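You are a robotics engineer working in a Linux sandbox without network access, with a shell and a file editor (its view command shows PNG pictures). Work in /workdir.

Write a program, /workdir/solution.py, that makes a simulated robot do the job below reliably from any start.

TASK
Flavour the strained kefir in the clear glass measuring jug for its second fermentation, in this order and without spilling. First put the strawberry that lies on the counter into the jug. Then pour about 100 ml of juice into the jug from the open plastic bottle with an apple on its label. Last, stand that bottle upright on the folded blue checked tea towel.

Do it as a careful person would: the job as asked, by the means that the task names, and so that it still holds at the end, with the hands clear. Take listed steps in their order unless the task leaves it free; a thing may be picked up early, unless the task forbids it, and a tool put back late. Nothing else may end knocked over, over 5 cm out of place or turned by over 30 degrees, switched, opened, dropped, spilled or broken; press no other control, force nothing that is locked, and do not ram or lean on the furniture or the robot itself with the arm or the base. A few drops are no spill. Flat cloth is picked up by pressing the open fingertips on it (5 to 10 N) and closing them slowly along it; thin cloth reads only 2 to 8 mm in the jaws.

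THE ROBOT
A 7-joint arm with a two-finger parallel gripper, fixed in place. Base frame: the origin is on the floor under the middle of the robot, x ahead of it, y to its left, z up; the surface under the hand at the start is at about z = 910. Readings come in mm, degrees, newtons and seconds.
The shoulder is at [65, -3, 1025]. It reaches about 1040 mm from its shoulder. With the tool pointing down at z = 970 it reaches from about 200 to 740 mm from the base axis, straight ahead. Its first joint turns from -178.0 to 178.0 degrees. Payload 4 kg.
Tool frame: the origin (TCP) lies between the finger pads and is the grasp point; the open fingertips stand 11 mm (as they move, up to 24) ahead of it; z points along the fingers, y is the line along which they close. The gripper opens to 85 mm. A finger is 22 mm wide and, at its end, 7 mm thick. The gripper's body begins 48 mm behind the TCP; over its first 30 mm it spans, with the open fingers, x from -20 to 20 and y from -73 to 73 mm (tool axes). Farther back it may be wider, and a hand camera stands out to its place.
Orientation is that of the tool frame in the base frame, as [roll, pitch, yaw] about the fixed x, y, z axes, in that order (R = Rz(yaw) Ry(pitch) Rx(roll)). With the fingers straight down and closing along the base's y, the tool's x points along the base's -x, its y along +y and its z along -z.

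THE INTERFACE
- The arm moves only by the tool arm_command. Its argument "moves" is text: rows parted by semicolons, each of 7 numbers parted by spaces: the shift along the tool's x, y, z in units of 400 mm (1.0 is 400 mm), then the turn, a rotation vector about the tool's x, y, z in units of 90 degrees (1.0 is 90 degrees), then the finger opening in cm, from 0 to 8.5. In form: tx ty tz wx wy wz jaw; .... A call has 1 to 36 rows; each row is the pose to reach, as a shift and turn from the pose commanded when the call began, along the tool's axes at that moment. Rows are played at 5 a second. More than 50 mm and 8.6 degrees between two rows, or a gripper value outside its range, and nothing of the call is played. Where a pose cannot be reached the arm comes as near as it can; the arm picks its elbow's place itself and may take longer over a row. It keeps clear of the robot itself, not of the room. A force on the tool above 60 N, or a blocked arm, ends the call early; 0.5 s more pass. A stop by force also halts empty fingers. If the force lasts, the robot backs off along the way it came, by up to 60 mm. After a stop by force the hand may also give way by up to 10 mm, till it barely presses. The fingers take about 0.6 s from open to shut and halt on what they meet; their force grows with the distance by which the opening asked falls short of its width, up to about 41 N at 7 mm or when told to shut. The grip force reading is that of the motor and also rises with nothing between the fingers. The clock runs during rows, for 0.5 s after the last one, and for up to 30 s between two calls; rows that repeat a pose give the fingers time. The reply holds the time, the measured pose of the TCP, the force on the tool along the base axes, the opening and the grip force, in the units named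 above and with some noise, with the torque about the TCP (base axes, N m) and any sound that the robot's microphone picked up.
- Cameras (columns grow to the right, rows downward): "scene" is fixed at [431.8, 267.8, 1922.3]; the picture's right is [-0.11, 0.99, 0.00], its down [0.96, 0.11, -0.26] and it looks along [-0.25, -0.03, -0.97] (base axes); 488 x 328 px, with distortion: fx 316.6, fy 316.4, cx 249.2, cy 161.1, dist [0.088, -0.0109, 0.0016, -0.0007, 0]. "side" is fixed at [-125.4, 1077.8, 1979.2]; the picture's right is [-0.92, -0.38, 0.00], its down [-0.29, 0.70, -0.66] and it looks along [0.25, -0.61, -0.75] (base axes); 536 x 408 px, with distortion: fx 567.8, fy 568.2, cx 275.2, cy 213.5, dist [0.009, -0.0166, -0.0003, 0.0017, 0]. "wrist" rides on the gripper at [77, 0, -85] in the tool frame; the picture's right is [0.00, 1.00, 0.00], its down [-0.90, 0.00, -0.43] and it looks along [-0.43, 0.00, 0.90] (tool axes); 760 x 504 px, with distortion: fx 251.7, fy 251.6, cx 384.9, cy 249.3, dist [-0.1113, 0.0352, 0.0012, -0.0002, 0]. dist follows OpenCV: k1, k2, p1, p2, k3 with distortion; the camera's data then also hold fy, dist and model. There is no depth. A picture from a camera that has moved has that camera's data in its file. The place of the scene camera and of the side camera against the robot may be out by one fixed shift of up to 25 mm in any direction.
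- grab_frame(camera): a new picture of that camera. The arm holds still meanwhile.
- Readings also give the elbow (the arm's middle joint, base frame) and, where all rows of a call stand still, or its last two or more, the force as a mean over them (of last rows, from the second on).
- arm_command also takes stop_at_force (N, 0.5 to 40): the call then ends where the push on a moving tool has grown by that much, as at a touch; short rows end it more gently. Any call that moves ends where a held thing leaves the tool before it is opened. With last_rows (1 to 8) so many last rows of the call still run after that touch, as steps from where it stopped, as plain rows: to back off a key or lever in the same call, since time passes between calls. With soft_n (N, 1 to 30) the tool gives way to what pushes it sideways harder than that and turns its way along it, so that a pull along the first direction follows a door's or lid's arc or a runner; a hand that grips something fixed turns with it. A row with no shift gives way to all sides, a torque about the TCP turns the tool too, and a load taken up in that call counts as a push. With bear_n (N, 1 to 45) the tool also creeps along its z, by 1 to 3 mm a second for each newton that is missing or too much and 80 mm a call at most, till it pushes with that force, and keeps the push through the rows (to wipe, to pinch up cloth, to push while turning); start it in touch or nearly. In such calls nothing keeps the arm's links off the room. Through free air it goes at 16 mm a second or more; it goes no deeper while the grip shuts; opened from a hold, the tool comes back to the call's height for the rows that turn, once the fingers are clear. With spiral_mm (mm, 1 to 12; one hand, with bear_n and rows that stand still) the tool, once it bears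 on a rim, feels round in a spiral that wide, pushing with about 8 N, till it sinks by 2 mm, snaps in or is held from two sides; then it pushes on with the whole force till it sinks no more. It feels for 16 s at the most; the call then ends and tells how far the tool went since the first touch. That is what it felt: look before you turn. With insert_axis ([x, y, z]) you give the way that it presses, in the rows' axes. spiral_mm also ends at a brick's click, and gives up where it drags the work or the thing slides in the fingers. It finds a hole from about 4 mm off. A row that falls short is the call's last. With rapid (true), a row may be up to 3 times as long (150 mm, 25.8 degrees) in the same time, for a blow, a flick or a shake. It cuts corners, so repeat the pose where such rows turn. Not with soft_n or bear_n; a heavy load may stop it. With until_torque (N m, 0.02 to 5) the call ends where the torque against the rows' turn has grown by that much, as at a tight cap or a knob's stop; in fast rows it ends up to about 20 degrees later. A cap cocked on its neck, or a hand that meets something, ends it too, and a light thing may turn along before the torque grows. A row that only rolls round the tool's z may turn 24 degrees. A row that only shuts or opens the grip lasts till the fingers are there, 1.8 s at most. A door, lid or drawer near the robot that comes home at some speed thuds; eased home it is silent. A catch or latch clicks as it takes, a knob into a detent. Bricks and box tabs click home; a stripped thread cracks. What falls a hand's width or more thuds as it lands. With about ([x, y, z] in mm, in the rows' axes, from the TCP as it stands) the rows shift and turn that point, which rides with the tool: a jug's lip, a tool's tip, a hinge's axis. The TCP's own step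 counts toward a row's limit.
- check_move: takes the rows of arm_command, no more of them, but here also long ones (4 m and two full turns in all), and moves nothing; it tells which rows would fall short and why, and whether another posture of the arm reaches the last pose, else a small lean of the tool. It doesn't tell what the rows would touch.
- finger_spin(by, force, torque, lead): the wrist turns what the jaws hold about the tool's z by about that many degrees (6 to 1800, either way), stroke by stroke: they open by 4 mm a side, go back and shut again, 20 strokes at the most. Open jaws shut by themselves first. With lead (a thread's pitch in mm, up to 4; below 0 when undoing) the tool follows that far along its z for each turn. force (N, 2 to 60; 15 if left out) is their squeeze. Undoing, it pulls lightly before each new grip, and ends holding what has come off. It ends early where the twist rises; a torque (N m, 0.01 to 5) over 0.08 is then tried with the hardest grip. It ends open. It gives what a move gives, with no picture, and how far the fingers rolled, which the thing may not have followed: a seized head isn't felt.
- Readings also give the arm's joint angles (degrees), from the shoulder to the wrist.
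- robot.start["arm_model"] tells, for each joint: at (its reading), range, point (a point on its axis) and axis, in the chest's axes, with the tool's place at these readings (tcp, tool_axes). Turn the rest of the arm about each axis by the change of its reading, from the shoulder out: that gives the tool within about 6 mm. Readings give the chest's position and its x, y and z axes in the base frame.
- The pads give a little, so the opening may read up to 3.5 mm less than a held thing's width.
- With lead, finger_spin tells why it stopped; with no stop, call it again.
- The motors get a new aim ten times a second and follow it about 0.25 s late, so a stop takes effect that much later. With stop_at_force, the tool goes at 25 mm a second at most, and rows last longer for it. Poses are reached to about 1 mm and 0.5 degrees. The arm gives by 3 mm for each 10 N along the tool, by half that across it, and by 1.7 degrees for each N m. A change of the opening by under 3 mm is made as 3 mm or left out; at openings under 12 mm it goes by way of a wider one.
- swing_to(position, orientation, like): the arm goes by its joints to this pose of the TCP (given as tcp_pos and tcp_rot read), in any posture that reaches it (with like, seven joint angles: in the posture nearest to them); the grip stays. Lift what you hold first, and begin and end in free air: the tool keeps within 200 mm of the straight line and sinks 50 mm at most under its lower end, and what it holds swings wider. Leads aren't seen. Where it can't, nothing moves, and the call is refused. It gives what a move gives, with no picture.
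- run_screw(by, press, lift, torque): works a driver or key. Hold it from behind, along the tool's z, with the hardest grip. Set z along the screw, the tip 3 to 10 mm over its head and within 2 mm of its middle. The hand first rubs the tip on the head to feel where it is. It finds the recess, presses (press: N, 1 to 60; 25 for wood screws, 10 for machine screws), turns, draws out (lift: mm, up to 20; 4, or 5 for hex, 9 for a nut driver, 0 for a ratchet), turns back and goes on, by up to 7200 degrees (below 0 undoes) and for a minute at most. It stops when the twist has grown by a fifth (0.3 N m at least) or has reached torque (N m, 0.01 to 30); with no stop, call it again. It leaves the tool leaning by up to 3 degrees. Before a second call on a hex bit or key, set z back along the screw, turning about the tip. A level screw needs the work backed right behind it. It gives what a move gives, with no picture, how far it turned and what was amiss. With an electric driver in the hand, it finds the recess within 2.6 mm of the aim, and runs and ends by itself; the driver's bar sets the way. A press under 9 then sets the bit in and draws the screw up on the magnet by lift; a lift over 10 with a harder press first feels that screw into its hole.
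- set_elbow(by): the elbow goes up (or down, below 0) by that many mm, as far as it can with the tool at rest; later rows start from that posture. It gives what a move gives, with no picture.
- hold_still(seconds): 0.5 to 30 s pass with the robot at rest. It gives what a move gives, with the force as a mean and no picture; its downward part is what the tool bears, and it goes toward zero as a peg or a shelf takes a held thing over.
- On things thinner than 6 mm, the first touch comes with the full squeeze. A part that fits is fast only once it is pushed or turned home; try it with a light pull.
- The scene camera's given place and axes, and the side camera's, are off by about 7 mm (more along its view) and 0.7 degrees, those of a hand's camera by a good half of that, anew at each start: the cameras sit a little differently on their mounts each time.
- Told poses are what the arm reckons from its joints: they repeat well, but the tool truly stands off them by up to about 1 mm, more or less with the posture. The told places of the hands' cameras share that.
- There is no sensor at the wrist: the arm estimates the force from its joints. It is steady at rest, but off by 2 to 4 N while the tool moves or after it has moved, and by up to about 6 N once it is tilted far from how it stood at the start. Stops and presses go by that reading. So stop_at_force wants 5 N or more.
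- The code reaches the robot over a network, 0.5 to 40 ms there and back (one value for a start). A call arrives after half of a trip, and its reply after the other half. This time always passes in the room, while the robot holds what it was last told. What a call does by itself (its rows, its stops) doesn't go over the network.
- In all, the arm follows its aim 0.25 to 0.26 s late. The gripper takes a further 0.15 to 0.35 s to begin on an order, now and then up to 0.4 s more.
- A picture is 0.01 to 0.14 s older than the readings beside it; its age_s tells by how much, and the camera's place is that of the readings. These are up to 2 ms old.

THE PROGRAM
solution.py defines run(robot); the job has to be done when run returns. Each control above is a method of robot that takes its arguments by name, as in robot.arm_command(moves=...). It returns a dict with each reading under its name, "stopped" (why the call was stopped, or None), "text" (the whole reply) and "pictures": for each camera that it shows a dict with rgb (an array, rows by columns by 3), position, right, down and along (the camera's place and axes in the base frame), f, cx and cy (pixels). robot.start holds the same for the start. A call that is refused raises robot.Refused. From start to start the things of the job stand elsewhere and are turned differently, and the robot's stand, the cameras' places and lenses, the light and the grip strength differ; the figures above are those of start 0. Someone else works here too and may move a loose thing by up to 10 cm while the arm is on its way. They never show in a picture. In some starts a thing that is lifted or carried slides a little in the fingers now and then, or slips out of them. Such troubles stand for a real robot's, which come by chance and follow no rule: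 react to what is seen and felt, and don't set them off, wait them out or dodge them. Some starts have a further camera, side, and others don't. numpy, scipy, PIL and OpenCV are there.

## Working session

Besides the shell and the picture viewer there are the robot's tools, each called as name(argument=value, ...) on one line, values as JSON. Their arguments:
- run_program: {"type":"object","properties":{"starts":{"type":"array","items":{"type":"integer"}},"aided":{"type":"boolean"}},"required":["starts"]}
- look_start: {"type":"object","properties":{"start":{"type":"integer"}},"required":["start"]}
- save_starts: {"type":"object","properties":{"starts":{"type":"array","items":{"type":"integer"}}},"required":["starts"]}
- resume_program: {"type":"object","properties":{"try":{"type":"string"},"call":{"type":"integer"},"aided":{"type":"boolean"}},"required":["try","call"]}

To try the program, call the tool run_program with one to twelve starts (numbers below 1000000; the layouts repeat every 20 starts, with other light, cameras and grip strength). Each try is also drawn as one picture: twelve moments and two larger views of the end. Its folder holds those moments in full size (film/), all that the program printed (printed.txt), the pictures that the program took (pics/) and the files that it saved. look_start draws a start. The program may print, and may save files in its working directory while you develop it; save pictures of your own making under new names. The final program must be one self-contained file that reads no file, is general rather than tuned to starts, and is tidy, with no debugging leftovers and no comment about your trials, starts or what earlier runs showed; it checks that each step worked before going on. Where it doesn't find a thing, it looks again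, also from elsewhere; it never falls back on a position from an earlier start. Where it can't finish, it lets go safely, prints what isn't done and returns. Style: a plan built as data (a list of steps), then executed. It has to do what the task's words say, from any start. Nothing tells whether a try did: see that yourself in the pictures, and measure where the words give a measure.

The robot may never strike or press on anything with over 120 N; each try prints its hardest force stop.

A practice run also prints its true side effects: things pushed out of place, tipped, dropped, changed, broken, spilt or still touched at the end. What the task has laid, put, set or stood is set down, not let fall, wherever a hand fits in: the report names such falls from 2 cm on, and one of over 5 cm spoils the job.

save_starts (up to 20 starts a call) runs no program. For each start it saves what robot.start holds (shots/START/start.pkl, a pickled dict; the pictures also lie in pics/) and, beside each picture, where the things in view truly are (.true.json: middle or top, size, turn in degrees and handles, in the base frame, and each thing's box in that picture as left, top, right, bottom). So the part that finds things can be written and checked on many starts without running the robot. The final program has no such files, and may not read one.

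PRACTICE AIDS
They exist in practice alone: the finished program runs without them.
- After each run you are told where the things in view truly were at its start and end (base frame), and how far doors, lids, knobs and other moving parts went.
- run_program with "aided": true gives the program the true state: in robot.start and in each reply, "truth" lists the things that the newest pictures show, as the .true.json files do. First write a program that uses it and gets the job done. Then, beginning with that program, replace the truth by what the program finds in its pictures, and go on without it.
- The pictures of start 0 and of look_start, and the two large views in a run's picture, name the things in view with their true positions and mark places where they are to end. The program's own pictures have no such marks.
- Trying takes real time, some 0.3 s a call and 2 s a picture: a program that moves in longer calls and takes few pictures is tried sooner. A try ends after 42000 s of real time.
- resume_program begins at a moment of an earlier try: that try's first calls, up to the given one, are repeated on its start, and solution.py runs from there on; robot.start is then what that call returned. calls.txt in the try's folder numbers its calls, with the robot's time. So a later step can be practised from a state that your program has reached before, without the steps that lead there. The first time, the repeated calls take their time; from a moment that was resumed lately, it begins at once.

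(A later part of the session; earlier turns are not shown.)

```bash
cd /workdir && cat src/10_head* src/20_arm* src/30_view* src/35_calib*
```

```text
"""Flavour the kefir: strawberry into the jug, 100 ml of juice after it, bottle onto the tea towel.

Lengths are in mm, angles in degrees, forces in N and volumes in ml. Places are in the base frame.
"""
import contextlib
import copy
import itertools
from collections import Counter, namedtuple

import cv2
import numpy as np
from scipy.optimize import least_squares
from scipy.spatial.transform import Rotation

UP = np.array([0.0, 0.0, 1.0])
NOMINAL_COUNTER = 910.0
JUICE_WANTED, JUICE_SLACK = 100.0, 15.0
ML_PER_NEWTON = 1000 / 9.81 / 1.04
JUG_ML_PER_MM = 6.9
WEIR = 0.42  # ml a second, over the square of the mm that the juice stands above the lip

BERRY_MIDDLE = 15.0
JUG_HEIGHT, JUG_RADIUS = 96.0, 62.0
KEFIR_HEIGHT, KEFIR_RADIUS = 45.0, 45.7
BOTTLE_HEIGHT, BOTTLE_HALF, MOUTH_RADIUS, WALL = 233.0, 36.5, 17.0, 0.8
LABEL_TOP = 133.5
RING_HEIGHT, RING_RADIUS = 217.0, 20.0
TOWEL_HEIGHT, TOWEL_SIDE = 17.0, 154.0

# Outlines for keeping clear: upright cylinders, each as (radius, height).
JUG_OUTLINE = ((92.0, JUG_HEIGHT), (112.0, 85.0))
BOTTLE_OUTLINE = ((45.0, 160.0), (34.0, 190.0), (23.0, BOTTLE_HEIGHT))
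MAST = (-59.0, 174.0, 35.0, 1600.0)

GRIP_HEIGHT, CARRY_HEIGHT, SAFE_TILT = 88.0, 125.0, 45.0
OPEN, BERRY_OPENING, BERRY_GRIP, BOTTLE_GRIP = 85.0, 56.0, 28.3, 60.0


class Setback(Exception):
    """A step did not work, and may be tried again."""


# ---------------------------------------------------------------- geometry

def unit(v):
    v = np.asarray(v, float)
    return v / np.linalg.norm(v, axis=-1, keepdims=True)


def heading(angle):
    return np.array([np.cos(np.radians(angle)), np.sin(np.radians(angle)), 0.0])


def bearing(v):
    return float(np.degrees(np.arctan2(v[1], v[0])))


def wrap(angle):
    return (angle + 180.0) % 360.0 - 180.0


def shortfall(value, wanted):
    return np.maximum(0.0, wanted - value)


def apart(a, b):
    """The level distance between two places."""
    return float(np.hypot(a[0] - b[0], a[1] - b[1]))


def pose(position=(0, 0, 0), rotation=None):
    matrix = np.eye(4)
    matrix[:3, 3] = position
    if rotation is not None:
        matrix[:3, :3] = rotation
    return matrix


def turn(axis, angle):
    """A pose that turns about the x, y or z axis."""
    return pose(rotation=cv2.Rodrigues(np.eye(3)["xyz".index(axis)] * np.radians(angle))[0])


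def shifted(start, by):
    return pose(by) @ start


def carry(frame, points):
    return np.asarray(points, float) @ frame[:3, :3].T + frame[:3, 3]


def aimed(position, azimuth, dip):
    """The tool pointing along an azimuth and dipped below the horizon, its camera on the upper side."""
    level = pose(rotation=[[0, 0, 1], [0, -1, 0], [1, 0, 0]])
    return pose(position) @ turn("z", azimuth) @ turn("y", dip) @ level


def between(start, end, step=40.0, angle=7.0):
    """Poses along the straight way from one pose to another, without the first."""
    spin = cv2.Rodrigues(start[:3, :3].T @ end[:3, :3])[0].ravel()
    way = end[:3, 3] - start[:3, 3]
    count = int(max(1, np.ceil(np.linalg.norm(way) / step), np.ceil(np.degrees(np.linalg.norm(spin)) / angle)))
    return [pose(start[:3, 3] + way * share, start[:3, :3] @ cv2.Rodrigues(spin * share)[0])
            for share in np.arange(1, count + 1) / count]


def through(start, waypoints, step=40.0, angle=7.0):
    ends = [start, *waypoints]
    return [p for a, b in zip(ends, ends[1:]) for p in between(a, b, step, angle)]


def circle(radius, count=48):
    return radius * np.array([heading(a) for a in np.arange(count) * 360 / count])


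def hand_balls(jaw):
    """The hand as balls (x, y, z, radius) in the tool frame."""
    tip = np.interp(jaw, [0, 35, 68, 85], [24, 20, 15, 11])
    knuckle = np.interp(jaw, [0, 35, 85], [35, 50, 73])
    balls = [(0, 0, -70, 24), (-42, 0, -104, 24), (80, 0, -103, 22)]
    balls += [(0, 0, z, 41) for z in range(-130, -290, -30)]
    for s in (-1, 1):
        balls += [(x, s * (jaw / 2 + 5), z, 8) for x in (-5, 5) for z in np.linspace(tip - 8, -24, 4)]
        balls += [(x, s * (knuckle - 10), tip - 52, 13) for x in (-8, 8)]
        balls += [(x, s * 55, z, 14) for x in (-8, 8) for z in (tip - 75, tip - 97)]
        balls += [(0, s * (jaw / 4 + 12), -48, 20), (0, s * 26, -82, 22), (58, s * 26, -156, 26)]
    return np.array(balls, float)


def bottle_shape(height):
    """The bottle's section is a superellipse: half its width at a height, and its exponent."""
    return (np.interp(height, [143, 155, 170, 207], [BOTTLE_HALF, 35, 30, 16]),
            np.interp(height, [143, 200], [3.35, 2]))


def bottle_wall(height, ways):
    """Points of the bottle's wall at a height, in level directions. Its frame has the origin under its middle."""
    half, power = bottle_shape(height)
    return half * ways / (np.abs(ways) ** power).sum(axis=-1, keepdims=True) ** (1 / power) + height * UP


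def bottle_balls():
    """The bottle's skin as small balls in its own frame."""
    points = np.vstack([bottle_wall(z, circle(1, 16)) for z in np.linspace(0, BOTTLE_HEIGHT, 20)])
    return np.column_stack([points, np.full(len(points), 3.0)])


def bottle_core():
    """The bottle as a row of large balls in its own frame."""
    return np.array([(0, 0, z, bottle_shape(z)[0] + 5) for z in range(30, 230, 20)])


def moved_balls(frame, balls):
    balls = np.asarray(balls, float)
    return np.column_stack([carry(frame, balls[:, :3]), balls[:, 3]])


def lowest(frame, balls):
    """The height of the lowest point of balls that ride in a frame."""
    return float((carry(frame, balls[:, :3])[:, 2] - balls[:, 3]).min())


def gap_to(balls, cylinders):
    """The least gap between balls and upright cylinders (x, y, radius, top)."""
    least = np.inf
    for x, y, radius, top in cylinders:
        out, over = np.hypot(balls[:, 0] - x, balls[:, 1] - y) - radius, balls[:, 2] - top
        gap = np.hypot(np.maximum(out, 0), np.maximum(over, 0)) + np.minimum(np.maximum(out, over), 0)
        least = min(least, (gap - balls[:, 3]).min())
    return least


# ---------------------------------------------------------------- the arm

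class Kinematics:
    """The arm's joints, from the model that the robot gives at the start."""

    def __init__(self, start):
        model = start["arm_model"]
        chest = pose(start["chest position"], np.transpose(start["chest axes"]))
        self.rest = np.array(model["at"], float)
        self.low, self.high = np.array(model["range"], float).T
        self.points = carry(chest, model["point"])
        self.axes = unit(np.array(model["axis"]) @ chest[:3, :3].T)
        self.tool = chest @ pose(model["tcp"], Rotation.from_matrix(np.transpose(model["tool_axes"])).as_matrix())
        self.base = self.points[0] * [1, 1, 0]

    def forward(self, joints):
        """The tool's pose, and each joint's place and axis."""
        rotation, shift, points, axes = np.eye(3), np.zeros(3), [], []
        for point, axis, angle in zip(self.points, self.axes, np.radians(joints - self.rest)):
            points.append(rotation @ point + shift)
            axes.append(rotation @ axis)
            rotation = rotation @ cv2.Rodrigues(axis * angle)[0]
            shift = points[-1] - rotation @ point
        return pose(shift, rotation) @ self.tool, np.array(points), np.array(axes)

    def inverse(self, goal, joints):
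        """Joint angles near the given ones that reach a pose, whatever their limits, or None."""
        joints, ease = np.array(joints, float), np.array([1, 1, 0.3, 1, 1, 1, 1])
        for _ in range(30):
            tool, points, axes = self.forward(joints)
            spin = cv2.Rodrigues(goal[:3, :3] @ tool[:3, :3].T)[0].ravel()
            error = np.concatenate([goal[:3, 3] - tool[:3, 3], 300 * spin])
            size = np.linalg.norm(error)
            if size < 0.5:
                return joints
            jacobian = np.vstack([np.cross(axes, tool[:3, 3] - points).T, 300 * axes.T]) * ease
            change = jacobian.T @ np.linalg.solve(jacobian @ jacobian.T + 100 * np.eye(6), error * min(1, 200 / size))
            joints += np.degrees(change * ease)
        return None

    def margin(self, joints):
        """How far the joints stay from their limits, and the elbow from being straight."""
        joints = np.atleast_2d(joints)
        return float(min((joints - self.low).min(), (self.high - joints).min(), (joints[:, 3].min() - 12) / 2))

    def posture(self, goal, wrist_up=False):
        """Joint angles for a pose with the elbow up and the wrist bent down or up, or None."""
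        wrist = goal[:3, 3] - 310 * goal[:3, 2] - self.base
        seed = np.array([bearing(wrist), 25, 0, 100 if wrist_up else 75, 0, 0, 0], float)
        forearm = self.forward(seed)[0]
        first, bend, last = Rotation.from_matrix(forearm[:3, :3].T @ goal[:3, :3]).as_euler("ZYZ", degrees=True)
        seed[4:] = (180 - first, bend, 180 - last)
        joints = self.inverse(goal, seed)
        if joints is None:
            return None
        if (joints[5] < 0) != wrist_up:
            joints[4:] = (joints[4] + 180, -joints[5], joints[6] + 180)
        return self.inverse(goal, wrap(joints))

    def follow(self, poses, joints):
        """The joint angles along a row of poses, or None where one is out of reach."""
        track = []
        for goal in poses:
            joints = self.inverse(goal, joints)
            if joints is None or self.margin(joints) < 0:
                return None
            track.append(joints)
        return np.array(track)

    def balls(self, joints, in_hand):
        """The arm from the elbow on, with the balls that ride on the tool."""
        tool, points, _ = self.forward(joints)
        forearm = np.linspace(points[3], points[5], 7)
        return np.vstack([np.column_stack([forearm, np.full(7, 54.0)]), moved_balls(tool, in_hand)])


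class Arm:
    """Moves the robot and keeps its newest readings."""

    def __init__(self, robot):
        self.robot = robot
        self.model = Kinematics(robot.start)
        self.reading = robot.start
        self.aim = self.measured()
        self.jaw = OPEN

    def measured(self):
        rotation = Rotation.from_euler("xyz", self.reading["tcp_rot"], degrees=True)
        return pose(self.reading["tcp_pos"], rotation.as_matrix())

    @property
    def joints(self):
        return np.array(self.reading["joint angles"], float)

    def rows(self, poses, jaws):
        lines = []
        for goal, jaw in zip(poses, jaws):
            step = np.linalg.inv(self.aim) @ goal
            spin = Rotation.from_matrix(step[:3, :3]).as_rotvec(degrees=True)
            lines.append(" ".join(f"{v:.5f}" for v in (*step[:3, 3] / 400, *spin / 90, jaw / 10)))
        return "; ".join(lines)

    def play(self, poses, **options):
        """Goes through the poses. Returns whether the last one was reached."""
        for first in range(0, len(poses), 36):
            part = poses[first:first + 36]
            self.reading = self.robot.arm_command(moves=self.rows(part, [self.jaw] * len(part)), **options)
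            if self.reading["stopped"] or "out of reach" in self.reading["text"]:
                self.aim = self.measured()
                return False
            self.aim = part[-1]
        return True

    def move(self, *waypoints, step=40.0, angle=7.0, **options):
        """Goes straight from waypoint to waypoint. Returns whether the last one was reached."""
        return self.play(through(self.aim, waypoints, step, angle), **options)

    def must_move(self, *waypoints, **options):
        if not self.move(*waypoints, **options):
            raise Setback(f"the arm did not get through ({self.reading['stopped'] or 'out of reach'})")

    def set_jaw(self, *openings):
        self.reading = self.robot.arm_command(moves=self.rows([self.aim] * len(openings), openings))
        self.jaw = openings[-1]

    def wait(self, seconds):
        self.reading = self.robot.hold_still(seconds=seconds)

    def swing(self, joints):
        """Goes to the joint angles in stretches so short that the way is the straight one in joint space.

        Returns False where the robot finds no way.
        """
        stops = np.linspace(self.joints, joints, 1 + int(np.ceil(np.abs(joints - self.joints).max() / 50)))
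        for before, like in zip(stops, stops[1:]):
            goal = self.model.forward(like)[0]
            angles = Rotation.from_matrix(goal[:3, :3]).as_euler("xyz", degrees=True)
            try:
                self.reading = self.robot.swing_to(position=goal[:3, 3].tolist(), orientation=angles.tolist(),
                                                   like=like.tolist())
            except self.robot.Refused:
                poses = through(self.aim, [self.model.forward(q)[0] for q in np.linspace(before, like, 13)[1:]])
                if before[5] * like[5] < 100 or not self.reaches(poses):
                    return False
                self.must_move(*poses)
            if self.reading["stopped"]:
                self.aim = self.measured()
                raise Setback(f"the arm was stopped ({self.reading['stopped']})")
            self.aim = goal
        return True

    def reaches(self, poses):
        rows = self.rows(poses[:36], [self.jaw] * 36)
        return len(poses) <= 36 and "fall short" not in self.robot.check_move(moves=rows)["text"]

    def gap(self, track, in_hand, cylinders):
        """The least gap to the cylinders along a row of joint angles."""
        return min(gap_to(self.model.balls(joints, in_hand), cylinders) for joints in track)

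    def routes(self, goal, cylinders, wanted=35.0):
        """Ways in joint space to the goal that keep clear: direct, or leaning back from the shoulder."""
        start, in_hand = self.joints, hand_balls(self.jaw)
        wanted = min(wanted, self.gap([start, goal], in_hand, cylinders) - 6)
        lean = np.eye(7)[1]
        for first, last in sorted(itertools.product((0, 12, 25, 40), repeat=2), key=sum):
            stops = [start, start - first * lean, goal - last * lean, goal]
            track = [joints for a, b in zip(stops, stops[1:])
                     for joints in np.linspace(a, b, 2 + int(np.abs(a - b).max() / 3))]
            if self.gap(track, in_hand, cylinders) >= wanted:
                yield [b for a, b in zip(stops, stops[1:]) if np.abs(a - b).max() > 0.2]

    def travel(self, goal, cylinders):
        """Takes the hand through free air to the goal's joint angles."""
        for _ in range(3):
            before = self.joints
            for route in self.routes(goal, cylinders):
                if all(self.swing(joints) for joints in route):
                    return
                if np.abs(self.joints - before).max() > 1:
                    break
        raise Setback("no free way for the arm")


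# ---------------------------------------------------------------- pictures

class Rig:
    """What the survey tells of the set-up: the camera's seat on the hand, the counter's height and its hue."""

    def __init__(self):
        self.mount, self.counter, self.hue = np.eye(4), NOMINAL_COUNTER, np.zeros(2)


class View:
    """One picture of the hand's camera. Balls (in the base frame) mark what hides part of it."""

    def __init__(self, picture, rig, balls):
        self.rig = rig
        axes = Rotation.from_matrix(np.transpose([picture["right"], picture["down"], picture["along"]]))
        self.told = pose(picture["position"], axes.as_matrix())
        self.lens = np.array([[picture["f"], 0, picture["cx"]], [0, picture.get("fy", picture["f"]), picture["cy"]],
                              [0, 0, 1.0]])
        self.distortion = np.array(picture.get("dist", np.zeros(5)), float)
        logs = np.log(cv2.GaussianBlur(np.asarray(picture["rgb"], np.float32), (0, 0), 0.6) + 6)
        self.light, self.ratios = logs.mean(axis=2), logs[..., :2] - logs[..., 1:]
        self.free = self.clear_of(balls)

    @property
    def frame(self):
        return self.told @ self.rig.mount

    @property
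    def place(self):
        return self.frame[:3, 3]

    @property
    def red(self):
        """Red over green, as against the counter."""
        return self.ratios[..., 0] - float(self.rig.hue[0])

    @property
    def yellow(self):
        """Green over blue, as against the counter."""
        return self.ratios[..., 1] - float(self.rig.hue[1])

    @property
    def warm(self):
        """Red over blue, as against the counter."""
        return self.red + self.yellow

    def clear_of(self, balls):
        """Which pixels look past the balls."""
        height, width = self.light.shape
        pixels = np.stack(np.meshgrid(np.arange(2, width, 4), np.arange(2, height, 4)), -1)
        offsets = balls[:, :3] - self.place
        sine = (balls[:, 3] + 3) / np.linalg.norm(offsets, axis=1)
        ahead = (sine < 1) & (offsets @ self.frame[:3, 2] > 20)
        cosine = self.rays(pixels) @ unit(offsets[ahead]).T
        free = (cosine < np.sqrt(1 - sine[ahead] ** 2)).all(axis=1).reshape(pixels.shape[:2])
        return cv2.resize(free.astype(np.uint8), (width, height), interpolation=cv2.INTER_NEAREST)

    def without(self, balls):
        """This view with what lies behind the balls left out."""
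        view = copy.copy(self)
        view.free = self.free & self.clear_of(balls)
        return view

    def project(self, points):
        local = carry(np.linalg.inv(self.frame), points)
        depth = np.maximum(local[..., 2], 1e-3)
        x, y = np.clip(local[..., 0] / depth, -2.5, 2.5), np.clip(local[..., 1] / depth, -2.5, 2.5)
        k1, k2, p1, p2, k3 = self.distortion
        r2 = x * x + y * y
        bend = np.maximum(1 + r2 * (k1 + r2 * (k2 + r2 * k3)), 0.6)
        u = x * bend + 2 * p1 * x * y + p2 * (r2 + 2 * x * x)
        v = y * bend + p1 * (r2 + 2 * y * y) + 2 * p2 * x * y
        return np.stack([u, v], -1) * self.lens.diagonal()[:2] + self.lens[:2, 2]

    def straightened(self, pixels):
        """The pixels' rays in the camera's own axes."""
        flat = cv2.undistortPointsIter(np.asarray(pixels, float).reshape(-1, 1, 2), self.lens, self.distortion,
                                       None, None, (cv2.TERM_CRITERIA_COUNT, 20, 0)).reshape(-1, 2)
        return unit(np.column_stack([flat, np.ones(len(flat))]))

    def rays(self, pixels):
        return self.straightened(pixels) @ self.frame[:3, :3].T

    def sample(self, image, points):
        """An image's values at the points (rows by columns by 3), and which of them are in sight."""
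        pixels = self.project(points).astype(np.float32)
        seen = cv2.remap(self.free, pixels, None, cv2.INTER_NEAREST) > 0
        return cv2.remap(image, pixels, None, cv2.INTER_LINEAR, borderMode=cv2.BORDER_REPLICATE), seen


class Patch:
    """A square of the counter as a grid: columns along x, rows along y."""

    def __init__(self, middle, half, step, counter):
        steps = np.arange(-half, half + step / 2, step)
        x, y = np.meshgrid(middle[0] + steps, middle[1] + steps)
        self.points, self.step = np.stack([x, y, np.full_like(x, counter)], -1), step
        self.wanted = np.ones(x.shape, bool)

    def at(self, row, column):
        return self.points[0, 0] + self.step * np.array([column, row, 0])

    def within(self, middle, radius):
        return np.linalg.norm(self.points[..., :2] - middle[:2], axis=2) < radius

    def lifted(self, view, image, height):
        """An image as it would lie at a height over the patch, and where that is in sight."""
        return view.sample(image, self.points + height * UP)

    def band(self, inner, outer):
        """A ring-shaped kernel that sums to one, and the direction of each of its cells from the middle."""
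        steps = np.arange(-np.ceil(outer / self.step), np.ceil(outer / self.step) + 1) * self.step
        offsets = steps[None, :] + 1j * steps[:, None]
        radius = np.abs(offsets)
        weights = np.clip(np.minimum(radius - inner if inner else np.inf, outer - radius) / self.step + 0.5, 0, 1)
        return weights / weights.sum(), np.angle(offsets)

    @staticmethod
    def spread(image, kernel):
        return cv2.filter2D(image.astype(np.float32), -1, kernel, borderType=cv2.BORDER_CONSTANT)

    def mean(self, values, seen, inner, outer):
        """The mean of what is seen in a ring round each point. It fades where little of the ring is seen."""
        kernel = self.band(inner, outer)[0]
        return self.spread(values * seen, kernel) / np.maximum(self.spread(seen, kernel), 0.6)

    def roundness(self, view, height, inner, outer, order):
        """How well the edges at a height follow a ring round each point: bright outside (order 1) or any (order 2)."""
        light, seen = self.lifted(view, view.light, height)
        slope = cv2.Sobel(light, -1, 1, 0) + 1j * cv2.Sobel(light, -1, 0, 1)
        seen = cv2.erode(seen.astype(np.uint8), np.ones((3, 3)))
        edges = seen * (slope / np.hypot(np.abs(slope), 0.25 * self.step)) ** order
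        kernel, angle = self.band(inner, outer)
        total = (self.spread(edges.real, kernel * np.cos(order * angle))
                 + self.spread(edges.imag, kernel * np.sin(order * angle)))
        return total / np.sqrt(np.maximum(self.spread(seen, kernel), 0.4))

    def peak(self, scores):
        """The place of the best score, and that score."""
        place, score = summit(scores)
        return self.at(*place), score


def summit(image):
    """The row and column of an image's highest point, finer than its pixels, and its height."""
    peak = np.unravel_index(np.argmax(image), image.shape)
    place = np.array(peak, float)
    for axis, line in enumerate((image[:, peak[1]], image[peak[0]])):
        if 0 < peak[axis] < len(line) - 1:
            before, top, after = line[peak[axis] - 1:peak[axis] + 2]
            place[axis] += (after - before) / (2 * (2 * top - before - after) + 1e-9)
    return place, float(image[peak])


def ramp(values, low, high):
    return np.clip((values - low) / (high - low), 0, 1)


def matches(first, second, counter):
    """Pixels of two views that show the same spots of the counter's speckle."""
    patch = Patch((first.place + second.place) / 2, 560, 2.0, counter)
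    maps, both = [], True
    for view in (first, second):
        light, seen = patch.lifted(view, view.light, 0)
        maps.append(light - cv2.GaussianBlur(light, (0, 0), 5))
        both = both & seen & patch.within(view.place, 1.5 * (view.place[2] - counter))
    half, slack = 16, 14
    both = cv2.erode(both.astype(np.uint8), np.ones((2 * half + 9, 2 * half + 9)))
    here, there = [], []
    for row, column in itertools.product(range(half + slack, len(both) - half - slack, 24), repeat=2):
        if not both[row, column]:
            continue
        spot, area = (image[row - size:row + size + 1, column - size:column + size + 1]
                      for image, size in zip(maps, (half, half + slack)))
        place, likeness = summit(cv2.matchTemplate(area, spot, cv2.TM_CCOEFF_NORMED))
        if likeness > 0.65 and np.abs(place - slack).max() < slack - 1:
            here.append(patch.at(row, column))
            there.append(patch.at(*(place - slack + (row, column))))
    return first.project(np.reshape(here, (-1, 3))), second.project(np.reshape(there, (-1, 3)))


def calibrate(rig, views):
    """Sets the rig so that the views agree on the counter."""
    pairs, hues = [], []
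    for first, second in itertools.combinations(views, 2):
        here, there = matches(first, second, rig.counter)
        if len(here) > 4:
            pairs.append((first.told, first.straightened(here), second.told, second.straightened(there)))
            hues.append(cv2.remap(cv2.blur(first.ratios, (9, 9)), here[None].astype(np.float32), None, 0)[0])
    if not pairs:
        raise Setback("the counter is not in view")

    def unpack(x):
        return pose(x[:3], Rotation.from_rotvec(x[3:6], degrees=True).as_matrix()), NOMINAL_COUNTER + x[6]

    def on_counter(frame, rays, height):
        rays = rays @ frame[:3, :3].T
        return frame[:2, 3] + rays[:, :2] * ((height - frame[2, 3]) / rays[:, 2:])

    def misfit(x):
        mount, height = unpack(x)
        gaps = [on_counter(first @ mount, here, height) - on_counter(second @ mount, there, height)
                for first, here, second, there in pairs]
        return np.concatenate([*(gap.ravel() for gap in gaps), np.tile(x / [4, 4, 4, 0.5, 0.5, 0.5, 1], 12)])

    rough = least_squares(misfit, np.zeros(7), loss="soft_l1").x
    rig.mount, rig.counter = unpack(least_squares(misfit, rough, loss="cauchy").x)
    rig.hue = np.median(np.vstack(hues), axis=0)
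```

```bash
cd /workdir && cat src/40_find*
```

```text
# ---------------------------------------------------------------- finding the things

Thing = namedtuple("Thing", "place yaw")


def pooled(views, patch, scores):
    """The views' scores over a patch as one: a view counts where it sees the counter steeply."""
    total, weight = 0.0, 0.0
    for view in views:
        steep = ramp(unit(view.place - patch.points)[..., 2], 0.35, 0.85)
        share = steep * patch.spread(patch.lifted(view, view.light, KEFIR_HEIGHT)[1], patch.band(0, 30)[0])
        if share.max() > 0.05:
            total, weight = total + share * scores(view, patch), weight + share
    return np.where(patch.wanted, total / np.maximum(weight, 0.25 if len(views) == 1 else 1.3), 0.0)


def berry_scores(view, patch):
    """A red spot of a strawberry's size with nothing red round it."""
    red, seen = patch.lifted(view, ramp(view.red, 0.45, 0.9), BERRY_MIDDLE)
    return patch.mean(red, seen, 0, 14) - 2 * patch.mean(red, seen, 29, 38)


def find_berry(views, patch):
    """The middle of the red outline, and the direction to the green leaves or, if they are hidden, from the tip."""
    place, score = patch.peak(pooled(views, patch, berry_scores))
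    close = Patch(place, 45, 0.5, place[2])
    view = max(views, key=lambda view: berry_scores(view, close)[90, 90] * unit(view.place - place)[2] ** 2)
    red, seen = close.lifted(view, view.red, BERRY_MIDDLE)
    seen &= close.within(place, 34)
    parts = cv2.connectedComponents((seen & (red > 0.55)).astype(np.uint8))[1]
    sizes = np.bincount(parts[parts > 0], minlength=1)
    if score < 0.25 or sizes.max() * close.step ** 2 < 250:
        return None
    body = close.points[parts == np.argmax(sizes)][:, :2]
    outline = cv2.convexHull(body.astype(np.float32))[:, 0]
    moments = cv2.moments(outline)
    middle = np.array([moments["m10"], moments["m01"]]) / moments["m00"]
    green = close.lifted(view, ramp(view.yellow - view.red, 0.3, 0.7) * (view.red < -0.15), BERRY_MIDDLE)[0] * seen
    if green.sum() > 8:
        stalk = np.tensordot(green, close.points[..., :2], 2) / green.sum() - body.mean(axis=0)
    else:
        stalk = middle - max(outline, key=lambda corner: apart(corner, middle))
    return Thing(np.append(middle, place[2]), bearing(stalk))


def towel_scores(view, patch):
    """A blue area of the towel's size with nothing blue round it."""
    blue, seen = patch.lifted(view, ramp(-view.warm, 0.75, 1.05), TOWEL_HEIGHT)
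    return patch.mean(blue, seen, 0, 90) - patch.mean(blue, seen, 120, 140)


def find_towel(views, patch):
    """The square of the towel's size that covers most of the blue and none of the counter."""
    place, score = patch.peak(pooled(views, patch, towel_scores))
    if score < 0.2:
        return None
    close = Patch(place, 180, 2.0, place[2])

    def cloth(view, area):
        cool, seen = area.lifted(view, ramp(-view.warm, 0.2, 0.7), TOWEL_HEIGHT - 3)
        return seen * (cool - 0.5)

    evidence, fits = pooled(views, close, cloth), []
    for yaw in range(0, 90, 3):
        square = np.zeros((121, 121), np.float32)
        cv2.fillConvexPoly(square, np.round(cv2.boxPoints(((60, 60), (TOWEL_SIDE / 2,) * 2, yaw))).astype(int), 1)
        fits.append((*close.peak(close.spread(evidence, square / square.sum())), yaw))
    place, score, yaw = max(fits, key=lambda fit: fit[1])
    return Thing(place, yaw) if score > 0.15 else None


def jug_scores(view, patch, rise=0.0):
    """The dark disc of the kefir, with the rings of the glass rim above it."""
    level, radius = KEFIR_HEIGHT + rise, KEFIR_RADIUS + rise / 7
    light, seen = patch.lifted(view, view.light - np.median(view.light[view.free > 0]), level)
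    darker = patch.mean(light, seen, radius + 3, radius + 12) - patch.mean(light, seen, radius - 16, radius - 2)
    disc = patch.roundness(view, level, radius - 2, radius + 2, 1)
    rim = patch.roundness(view, JUG_HEIGHT - 4, JUG_RADIUS - 10, JUG_RADIUS, 2)
    grey = patch.mean(*patch.lifted(view, label_colour(view), level), 0, radius)
    return (np.minimum(disc, 2.5 * rim) + 1.5 * np.minimum(rim, disc) + 0.5 * np.clip(darker, 0, 0.35)
            - shortfall(0.3 - grey, 0))


def find_jug(views, patch, rise=0.0):
    place, score = patch.peak(pooled(views, patch, lambda view, area: jug_scores(view, area, rise)))
    return Thing(place, 0.0) if score > 0.62 else None


def bottle_scores(view, patch):
    """The yellow ring at the neck, with the white label under it."""
    yellow, seen = patch.lifted(view, ring_colour(view), RING_HEIGHT)
    ring = patch.mean(yellow, seen, RING_RADIUS - 3, RING_RADIUS + 1) - np.maximum(
        patch.mean(yellow, seen, 0, RING_RADIUS - 9), patch.mean(yellow, seen, RING_RADIUS + 5, RING_RADIUS + 11))
    white, seen = patch.lifted(view, label_colour(view), LABEL_TOP - 10)
    label = patch.mean(white, seen, BOTTLE_HALF - 1, BOTTLE_HALF + 5) - patch.mean(white, seen, 0, 20)
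    return ring + 0.3 * label


def ring_colour(view):
    return ramp(view.yellow - np.abs(view.red), -0.1, 0.7)


def label_colour(view):
    return ramp(-view.warm, 0.1, 0.45)


def juice_colour(view):
    return ramp(view.red, -0.05, 0.15) * ramp(view.red - view.yellow, -0.35, -0.1)


def contrast(view, image, places, points, offsets):
    """For each place, an image's mean at the points round it less its mean at these points shifted by the offsets."""
    values, seen = view.sample(image, places[:, None] + np.vstack([points, *(points + o for o in offsets)]))
    values, seen = (a.reshape(len(places), -1, len(points)) for a in (values, seen))
    return ((values[:, 0] - values[:, 1:].mean(axis=1)) * seen.all(axis=1)).mean(axis=1)


def bottle_yaw(view, place):
    """How the square outline of the juice is turned round a place, or None where that is not plain."""
    patch = Patch(place, 70, 1.0, place[2])
    juice, seen = patch.lifted(view, cv2.GaussianBlur(juice_colour(view) - label_colour(view), (0, 0), 1), LABEL_TOP)
    juice = cv2.GaussianBlur(juice, (0, 0), 2)
    slope, outward = cv2.Sobel(juice, -1, 1, 0) + 1j * cv2.Sobel(juice, -1, 0, 1), (patch.points - place) @ [1, 1j, 0]
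    weights = np.abs(slope) ** 2 * seen * patch.within(place, 62) * ((slope * outward.conj()).real < 0)
    fourfold = seen.mean() ** 2 * (weights * np.exp(4j * np.angle(slope))).sum() / (weights.sum() + 1)
    return np.angle(fourfold, deg=True) / 4 if abs(fourfold) > 0.28 else None


def track_bottle(view, near, reach):
    """The bottle where it stands within reach of a known place, by its ring and the top edge of its label, or None."""
    yellow, white = ring_colour(view), label_colour(view)
    ring = circle(RING_RADIUS - 0.5, 32)
    edge = carry(turn("z", near.yaw), bottle_wall(LABEL_TOP, circle(1, 72)))
    place = near.place
    for half, step, slack in ((reach, 2.5, 4.0), (4, 0.5, 2.5)):
        patch = Patch(place, half, step, place[2])
        places, flanks = patch.points.reshape(-1, 3), [(3 + slack) * UP, -(3 + slack) * UP, ring * (slack + 1) / 20]
        scores = (contrast(view, yellow, places, ring + RING_HEIGHT * UP, flanks)
                  + contrast(view, white, places, edge - slack * UP, [2 * slack * UP]))
        place, score = patch.peak(scores.reshape(patch.wanted.shape))
    return Thing(place, bottle_yaw(view, place) or near.yaw) if score > 0.2 else None


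def find_bottle(views, patch):
    place, score = patch.peak(pooled(views, patch, bottle_scores))
    aslant = sorted(views, key=lambda view: abs(unit(view.place - place - LABEL_TOP * UP)[2] - 0.8))
    fits = (track_bottle(view, Thing(place, 0.0), 15) for view in aslant)
    return next(filter(None, fits), None) if score > 0.1 else None


FINDERS = {"bottle": find_bottle, "jug": find_jug, "towel": find_towel, "strawberry": find_berry}
```

View /workdir/tmp/a.png

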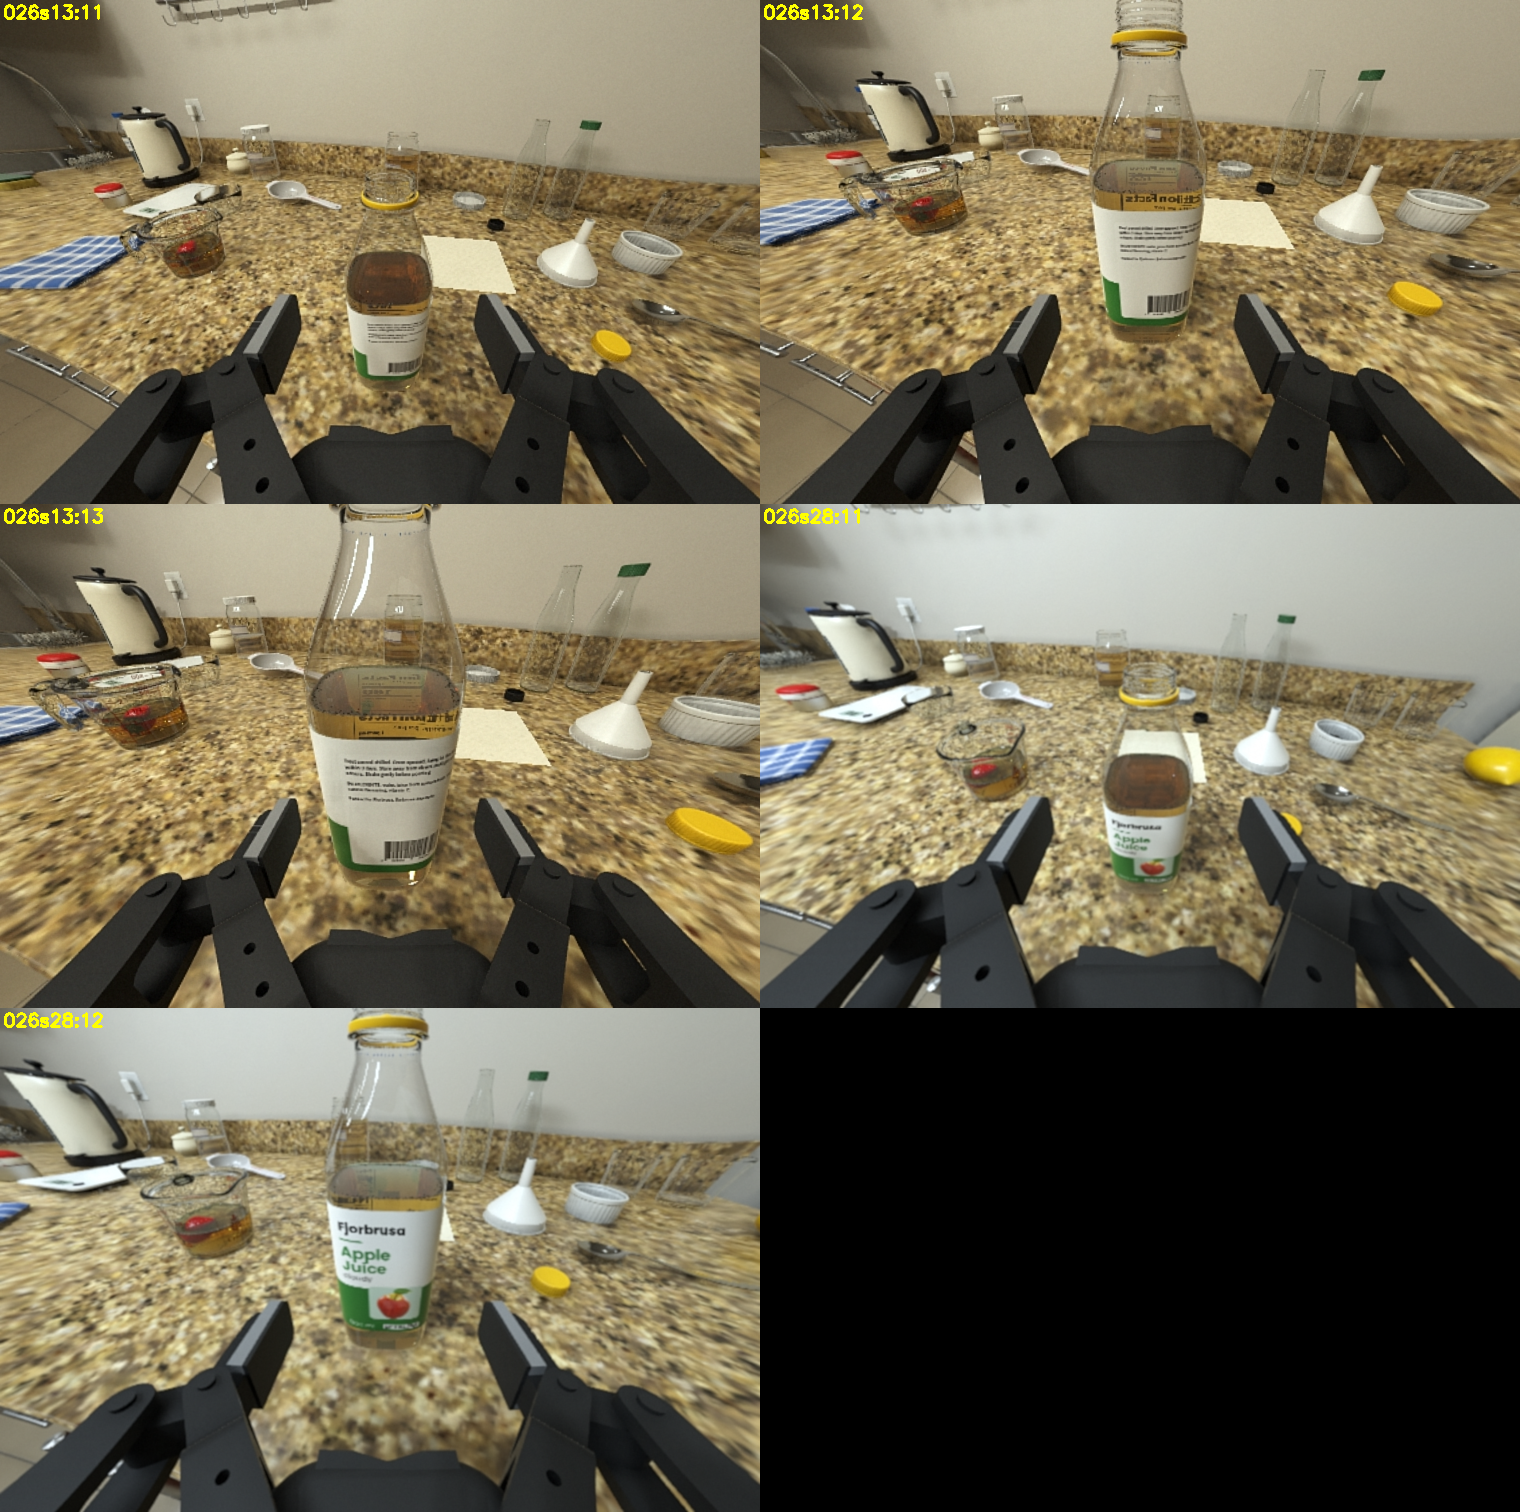

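```bash
cd /workdir && cat src/45_hold* src/50_gauge* src/55_scene*
```

```text
# ---------------------------------------------------------------- the bottle in the hand

WALL_HEIGHTS = np.arange(40, 195, 0.25)
MENISCUS = 3.0


def far_wall(view, image, bottle, spread):
    """An image's values on the inside of the bottle's far wall: a row for each height."""
    ways = np.array([heading(angle) for angle in np.linspace(-spread, spread, 25)])
    return view.sample(image, carry(bottle, bottle_wall(WALL_HEIGHTS[:, None, None], ways)))[0]


def rises(values, below, above):
    """At each height of the wall, the mean over some mm above it less the mean over some mm below it."""
    below, above, at = int(4 * below), int(4 * above), np.arange(len(values))
    sums = np.cumsum(values[np.clip(np.arange(-below, len(values) + above), 0, at[-1])], axis=0)
    return (sums[at + below + above] - sums[at + below]) / above - (sums[at + below] - sums[at]) / below


def juice_edge(view, bottle):
    """The height on the far wall where the dark red juice ends, against the label or the room, or None."""
    red, warm, light = (np.median(far_wall(view, image, bottle, 27), axis=1)
                        for image in (view.red, view.warm, view.light))
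    ending = -rises(ramp(red, -0.02, 0.15), 30, 15)
    ending += (WALL_HEIGHTS < LABEL_TOP) * rises(ramp(light - warm - np.median(light[:200]), 0.3, 0.8), 30, 5)
    edge = rises(light - warm, 3, 3) * (np.abs(WALL_HEIGHTS - WALL_HEIGHTS[np.argmax(ending)]) < 6)
    height = WALL_HEIGHTS[np.argmax(edge)]
    return height + MENISCUS * (height > LABEL_TOP) if ending.max() > 0.4 and edge.max() > 0.25 else None


def label_edge(view, bottle, juice):
    """The height on the far wall, above the juice, where the cool white of the label ends, or None."""
    edge = np.quantile(rises(far_wall(view, view.warm, bottle, 60), 2, 2), 0.35, axis=1)
    edge = np.minimum(edge, 0.06 + 0.2 * edge) - 0.001 * np.abs(WALL_HEIGHTS - LABEL_TOP)
    edge *= (WALL_HEIGHTS > juice + 5) & (WALL_HEIGHTS < LABEL_TOP + 4)
    return WALL_HEIGHTS[np.argmax(edge)] if edge.max() > 0.03 else None


class Hold:
    """How the bottle sits in the fingers, and how high the juice stands in it."""

    def __init__(self, tool, bottle):
        self.pose, self.level = np.linalg.inv(tool) @ bottle, None

    def follow(self, view, tool):
        """Reads the level if the bottle is upright. The label's top, or else the level, tells how far it has slid."""
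        bottle = tool @ self.pose
        juice = juice_edge(view, bottle) if bottle[2, 2] > 0.99 else None
        if juice:
            label = label_edge(view, bottle, juice)
            slide = LABEL_TOP - label if label else max((self.level or juice) - juice, 0)
            self.pose, self.level = self.pose @ pose(-slide * UP), juice + slide

    def is_firm(self):
        """Whether the pads still lie on the flat faces, near the bottle's middle of mass."""
        return np.linalg.inv(self.pose)[2, 3] < GRIP_HEIGHT + 25

    @property
    def content(self):
        return self.level and bottle_room(0, self.level - BOTTLE_HEIGHT)


# ---------------------------------------------------------------- measuring the juice

def bottle_room(tilt, head=0.0):
    """How much the bottle holds at a tilt, with the juice standing by a head over its lip."""
    y, z = np.meshgrid(np.arange(-35.5, 36), np.arange(3.5, BOTTLE_HEIGHT))
    half, power = bottle_shape(z)
    width = 2 * (half - WALL) * np.maximum(1 - np.abs(y / (half - WALL)) ** power, 0) ** (1 / power)
    over_lip = (z - BOTTLE_HEIGHT) * np.cos(np.radians(tilt)) - (y - MOUTH_RADIUS) * np.sin(np.radians(tilt))
    return float((width * np.clip(head - over_lip + 0.5, 0, 1)).sum() / 1000)


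TILTS = np.arange(96.0, 55.0, -1.0)
ROOMS = np.array([bottle_room(tilt) for tilt in TILTS])


def tilt_for(room):
    """The tilt at which the bottle holds no more than this."""
    return float(np.interp(room, ROOMS, TILTS))


class Gauge:
    """Reckons how much juice has left the bottle.

    It follows many guesses at the bottle's first content by the law of flow over a weir, and trusts those that
    match the weight lost while the arm stands still. Each move shifts the force reading, so it starts a new count.
    """

    def __init__(self, content, doubt, tilt, clock):
        self.first = np.arange(150.0, 820.0, 2.0)
        self.left = self.first.copy()
        self.misfit = 1.5 * np.log1p(((self.first - content) / doubt) ** 2)
        self.clock, self.tilt, self.force, self.tares = clock, tilt, np.zeros(3), []

    def outflow(self, seconds):
        """What runs out in the coming seconds, for each guess."""
        room = bottle_room(self.tilt)
        excess, area = np.maximum(self.left - room, 0), (bottle_room(self.tilt, 4) - room) / 4
        return excess - excess / (1 + WEIR / area ** 2 * excess * seconds)

    def advance(self, clock):
        self.left, self.clock = self.left - self.outflow(clock - self.clock), clock

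    def moved(self, clock, tilt):
        """Takes note of a move that has just ended in a tilt."""
        self.advance(max(self.clock, clock - 0.35))
        self.tilt, self.tares = tilt, []

    def weigh(self, clock, force):
        """Takes the mean force of the last half second. One that has jumped sideways has shifted, as after a move."""
        self.advance(clock - 0.25)
        earlier = self.tares if apart(force, self.force) < 0.09 else []
        tare = force[2] * ML_PER_NEWTON + self.left
        if earlier:
            self.misfit += 2.5 * np.log1p(((tare - np.mean(earlier, axis=0)) / 4) ** 2)
        self.force, self.tares = force, [*earlier, tare]

    def expected(self, values):
        return float(np.average(values, weights=np.exp(self.misfit.min() - self.misfit)))

    def volume(self, later):
        """What will have run out some seconds from now."""
        return self.expected(self.first - self.left + self.outflow(later))

    def sluggish(self):
        return len(self.tares) > 2 and self.expected(self.outflow(1.0)) < 3.0


# ---------------------------------------------------------------- choosing the moves

Option = namedtuple("Option", "cost joints poses")
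Stance = namedtuple("Stance", "azimuth side")

CAMERA = pose((77, 0, -85)) @ turn("y", -25.5) @ turn("z", 90)


def looking_at(target, distance, azimuth, dip):
    """The tool's pose that shows the target a little above the picture's middle, clear of the fingers."""
    sight = turn("z", azimuth) @ turn("y", dip) @ [1, 0, 0, 0]
    facing = aimed((0, 0, 0), azimuth, dip - 17)
    return shifted(facing, target - distance * sight[:3] - (facing @ CAMERA)[:3, 3])


def side_ways(azimuth):
    """Ways from a side grip back and up to free air, as shifts, each with its cost."""
    for back, rise in ((95, 20), (65, 85), (30, 135)):
        way = rise * UP - back * heading(azimuth)
        yield rise / 20, [way / 2, way, way + max(20, 110 - rise) * UP]


def cheapest(options, purpose):
    """The key and the value of the cheapest of the options that exist."""
    options = [(key, option) for key, option in options.items() if option]
    if not options:
        raise Setback(f"there is no way to {purpose}")
    return min(options, key=lambda item: item[1].cost)


class Scene:
    """What is known of the things, and the moves that suit it."""

    def __init__(self, arm):
        self.arm, self.model = arm, arm.model
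        self.rig = Rig()
        self.things = {}
        self.hold = None

    def outward(self, place):
        return bearing(place - self.model.base)

    def in_hand(self):
        """The hand, and the bottle if it is held, as balls in the tool frame."""
        balls = hand_balls(self.arm.jaw)
        return balls if self.hold is None else np.vstack([balls, moved_balls(self.hold.pose, bottle_balls())])

    def obstacles(self, *but, floor=0.0):
        """The robot's mast, the counter and the tall things on it as cylinders, but for those named."""
        cylinders = [MAST] if "counter" in but else [MAST, (0, 0, 5000, self.rig.counter + floor)]
        for name, outline in (("jug", JUG_OUTLINE), ("bottle", BOTTLE_OUTLINE)):
            if name in self.things and name not in but:
                x, y, z = self.things[name].place
                cylinders += [(x, y, radius, z + height) for radius, height in outline]
        return cylinders

    def option(self, poses, cost, cylinders, wrist_up=False, joints=None, room=25.0):
        """Rates a row of tool poses by the joints' margins and the gaps to the obstacles, or gives None."""
        in_hand = self.in_hand()
        if min(gap_to(moved_balls(p, in_hand), cylinders) for p in poses) < 2:
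            return None
        first = self.model.posture(poses[0], wrist_up) if joints is None else joints
        track = None if first is None else self.model.follow(poses, first)
        if track is None:
            return None
        gap, margin = self.arm.gap(track, in_hand, cylinders), self.model.margin(track)
        if gap < 2 or margin < 3:
            return None
        effort = np.abs(track[0] - self.arm.joints).max() / 30
        return Option(cost + effort + 2 * shortfall(gap, room) + 2 * shortfall(margin, 18), track[0], poses)

    def viewpoint(self, name, target, distance, dip, aside):
        """A pose near the wanted one from which nothing tall hides a thing."""
        cylinders, screens, options = self.obstacles(), self.obstacles(name, "jug", "counter"), {}
        for off, flatter, further in itertools.product((0, -25, 25, -50, 50, -80, 80), (0, 15), (0, 60, 120)):
            tool = looking_at(target, distance + further, self.outward(target) + aside + off, dip - flatter)
            sight = np.column_stack([np.linspace((tool @ CAMERA)[:3, 3], target, 15), np.zeros(15)])
            cost = abs(off) / 3 + flatter + further / 5 + shortfall(gap_to(sight, screens), 25)
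            options[off, flatter, further] = self.option([tool], cost, cylinders, room=60)
        return cheapest(options, f"look at the {name}")[1]

    # ---- with the strawberry

    def berry_grasp(self):
        """From a hover down onto the strawberry, the fingers across its widest part where there is room."""
        berry = self.things["strawberry"]
        middle, yaw = berry.place + BERRY_MIDDLE * UP, berry.yaw
        cylinders, balls, options = self.obstacles("counter"), hand_balls(BERRY_GRIP), {}
        for twist, lean, roll in itertools.product((0, -20, 20, -40, 40), (0, 12, -12, 24, -24, 36), (0, -8, 8)):
            for flip in (0, 180):
                grasp = aimed(middle, yaw + twist + flip, 90 - lean) @ turn("x", roll) @ pose((0, 0, -12))
                grasp = shifted(grasp, shortfall(lowest(grasp, balls), self.rig.counter + 5) * UP)
                near = grasp @ pose((0, 0, -50))
                cost = 0.6 * abs(twist) + 0.4 * abs(lean) + abs(roll)
                options[twist, flip, lean, roll] = self.option([shifted(near, 50 * UP), near, grasp], cost, cylinders)
        return cheapest(options, "reach the strawberry")[1]

    def berry_release(self):
        """From a hover with the jug in sight down into it, as deep as the knuckles allow."""
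        rim, cylinders, options = self.things["jug"].place + JUG_HEIGHT * UP, self.obstacles("jug"), {}
        for yaw, lean in itertools.product(range(0, 360, 20), (0, 8, 16, 24, -8, -16)):
            poses = [aimed(rim, yaw, 90 - lean) @ pose((x, 0, z)) for x, z in ((-25, -100), (-15, -45), (0, 27))]
            options[yaw, lean] = self.option(poses, abs(lean), cylinders)
        return cheapest(options, "reach into the jug")[1]

    # ---- with the bottle

    def bottle_grasp(self):
        """From behind or above to the bottle's side, the fingers on two flat faces and the palm clear of it."""
        bottle, cylinders, options = self.things["bottle"], self.obstacles("bottle"), {}
        for azimuth, pitch in itertools.product(bottle.yaw + 90 * np.arange(4), (10, 18, 26)):
            grasp = aimed(bottle.place + GRIP_HEIGHT * UP + 0.6 * (8 - pitch) * heading(azimuth), azimuth, pitch)
            for cost, way in side_ways(azimuth):
                poses = [*(shifted(grasp, shift) for shift in way[::-1]), grasp]
                option = self.option([*poses, shifted(grasp, CARRY_HEIGHT * UP)], cost + (pitch - 10) / 2, cylinders,
                                     wrist_up=True)
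                options[azimuth, pitch, cost] = option and option._replace(poses=poses)
        return cheapest(options, "reach the bottle")[1]

    def tool_for(self, bottle):
        return bottle @ np.linalg.inv(self.hold.pose)

    def standing(self, place, azimuth):
        """The tool's pose that has the bottle upright with its foot at a place."""
        return self.tool_for(pose(place) @ turn("z", azimuth))

    def carrying(self, place, azimuth):
        """The tool's pose that has the bottle upright over a place, high enough to pass the jug."""
        return self.standing((place[0], place[1], self.rig.counter + CARRY_HEIGHT), azimuth)

    def way_to(self, goal):
        """Tool poses that right the bottle, carry it round the robot and end in the goal."""
        ends = []
        for tool in (self.arm.aim, goal):
            foot = tool @ self.hold.pose
            middle = carry(foot, GRIP_HEIGHT * UP)
            azimuth = self.outward(middle)
            ends.append((apart(middle, self.model.base), azimuth, wrap(bearing(foot[:3, 0]) - azimuth)))
        return [*(self.carrying(self.model.base + radius * heading(azimuth), azimuth + aside)
                  for radius, azimuth, aside in np.linspace(*ends, 7)), goal]

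    def carry_option(self, poses, cost, cylinders):
        """Rates carrying the bottle to the first of the poses and on through the others."""
        return self.option([*self.way_to(poses[0]), *poses[1:]], cost, cylinders, joints=self.arm.joints, room=12)

    def peeking(self, target, stance, wider=0.0):
        """The bottle tipped just short of a target, so that the camera sees past it, and high enough to pass the jug."""
        tool = self.tool_for(turn("z", stance.azimuth) @ turn("y", 12) @ turn("x", -stance.side * SAFE_TILT))
        camera = tool @ CAMERA
        sight = camera[:3, :3] @ unit([-0.85 * stance.side, -wider, 1])
        height = camera[2, 3] - lowest(tool, self.in_hand()) + self.rig.counter + JUG_HEIGHT + 22
        return shifted(tool, target + (height - target[2]) / sight[2] * sight - camera[:3, 3])

    def pouring(self, stance, tilt):
        """The bottle tilted with its lip over the jug, as low as jug and counter allow."""
        jug, (azimuth, side) = self.things["jug"].place, stance
        lip = pose(jug - heading(azimuth + 90 * side) * (15 + 2 * shortfall(tilt, 55)))
        tool = self.tool_for(lip @ turn("z", azimuth) @ turn("x", -side * tilt)
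                             @ pose((0, -side * MOUTH_RADIUS, -BOTTLE_HEIGHT)))
        x, y, z, size = moved_balls(tool, self.in_hand()).T
        lift, reach = self.rig.counter + 58 + size - z, size + 10
        for radius, height in JUG_OUTLINE:
            outside = np.maximum(np.hypot(x - jug[0], y - jug[1]) - radius, 0)
            above = np.where(outside < reach, np.sqrt(np.maximum(reach ** 2 - outside ** 2, 0)), 3 * (reach - outside))
            lift = np.maximum(lift, jug[2] + height + above - z)
        return shifted(tool, lift.max() * UP)

    def pouring_stance(self, last_tilt):
        """The hand's azimuth and the side to tip to."""
        jug, cylinders, options = self.things["jug"].place, self.obstacles(), {}
        for aside, side in itertools.product((-75, -60, -45, -30, -15, 15, 30, 45, 60, 75), (-1, 1)):
            stance = Stance(self.outward(jug) + aside, side)
            poses = [self.peeking(jug + KEFIR_HEIGHT * UP, stance),
                     *(self.pouring(stance, tilt) for tilt in np.linspace(SAFE_TILT, last_tilt + 3, 5))]
            options[stance] = self.carry_option(poses, abs(aside) / 15, cylinders)
        return cheapest(options, "pour")[0]

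    def peeking_stance(self, target, azimuth, wider):
        """A stance near an azimuth from which to peek at a target."""
        stances = [Stance(azimuth + off, side) for off in (0, -20, 20, -40, 40, -70, 70) for side in (-1, 1)]
        return cheapest({stance: self.carry_option([self.peeking(target, stance, wider)],
                                                   abs(stance.azimuth - azimuth) / 4, self.obstacles())
                         for stance in stances}, "look past the bottle")[0]

    def setting_down(self, place):
        """The hand's azimuth for standing the bottle at a place, and the way out from there."""
        cylinders, options, ways = self.obstacles(floor=-20), {}, {}
        for aside in (-100, -85, -70, -55, -40, -25, 0, 25, 40, 55, 70, 85, 100):
            azimuth = self.outward(place) + aside
            down = self.standing(place, azimuth)
            for cost, way in side_ways(azimuth):
                poses = [self.carrying(place, azimuth), down, *(shifted(down, shift) for shift in way)]
                options[azimuth, cost], ways[azimuth, cost] = self.carry_option(poses, cost + abs(aside) / 15, cylinders), way
        key = cheapest(options, "set the bottle down")[0]
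        return key[0], ways[key]
```

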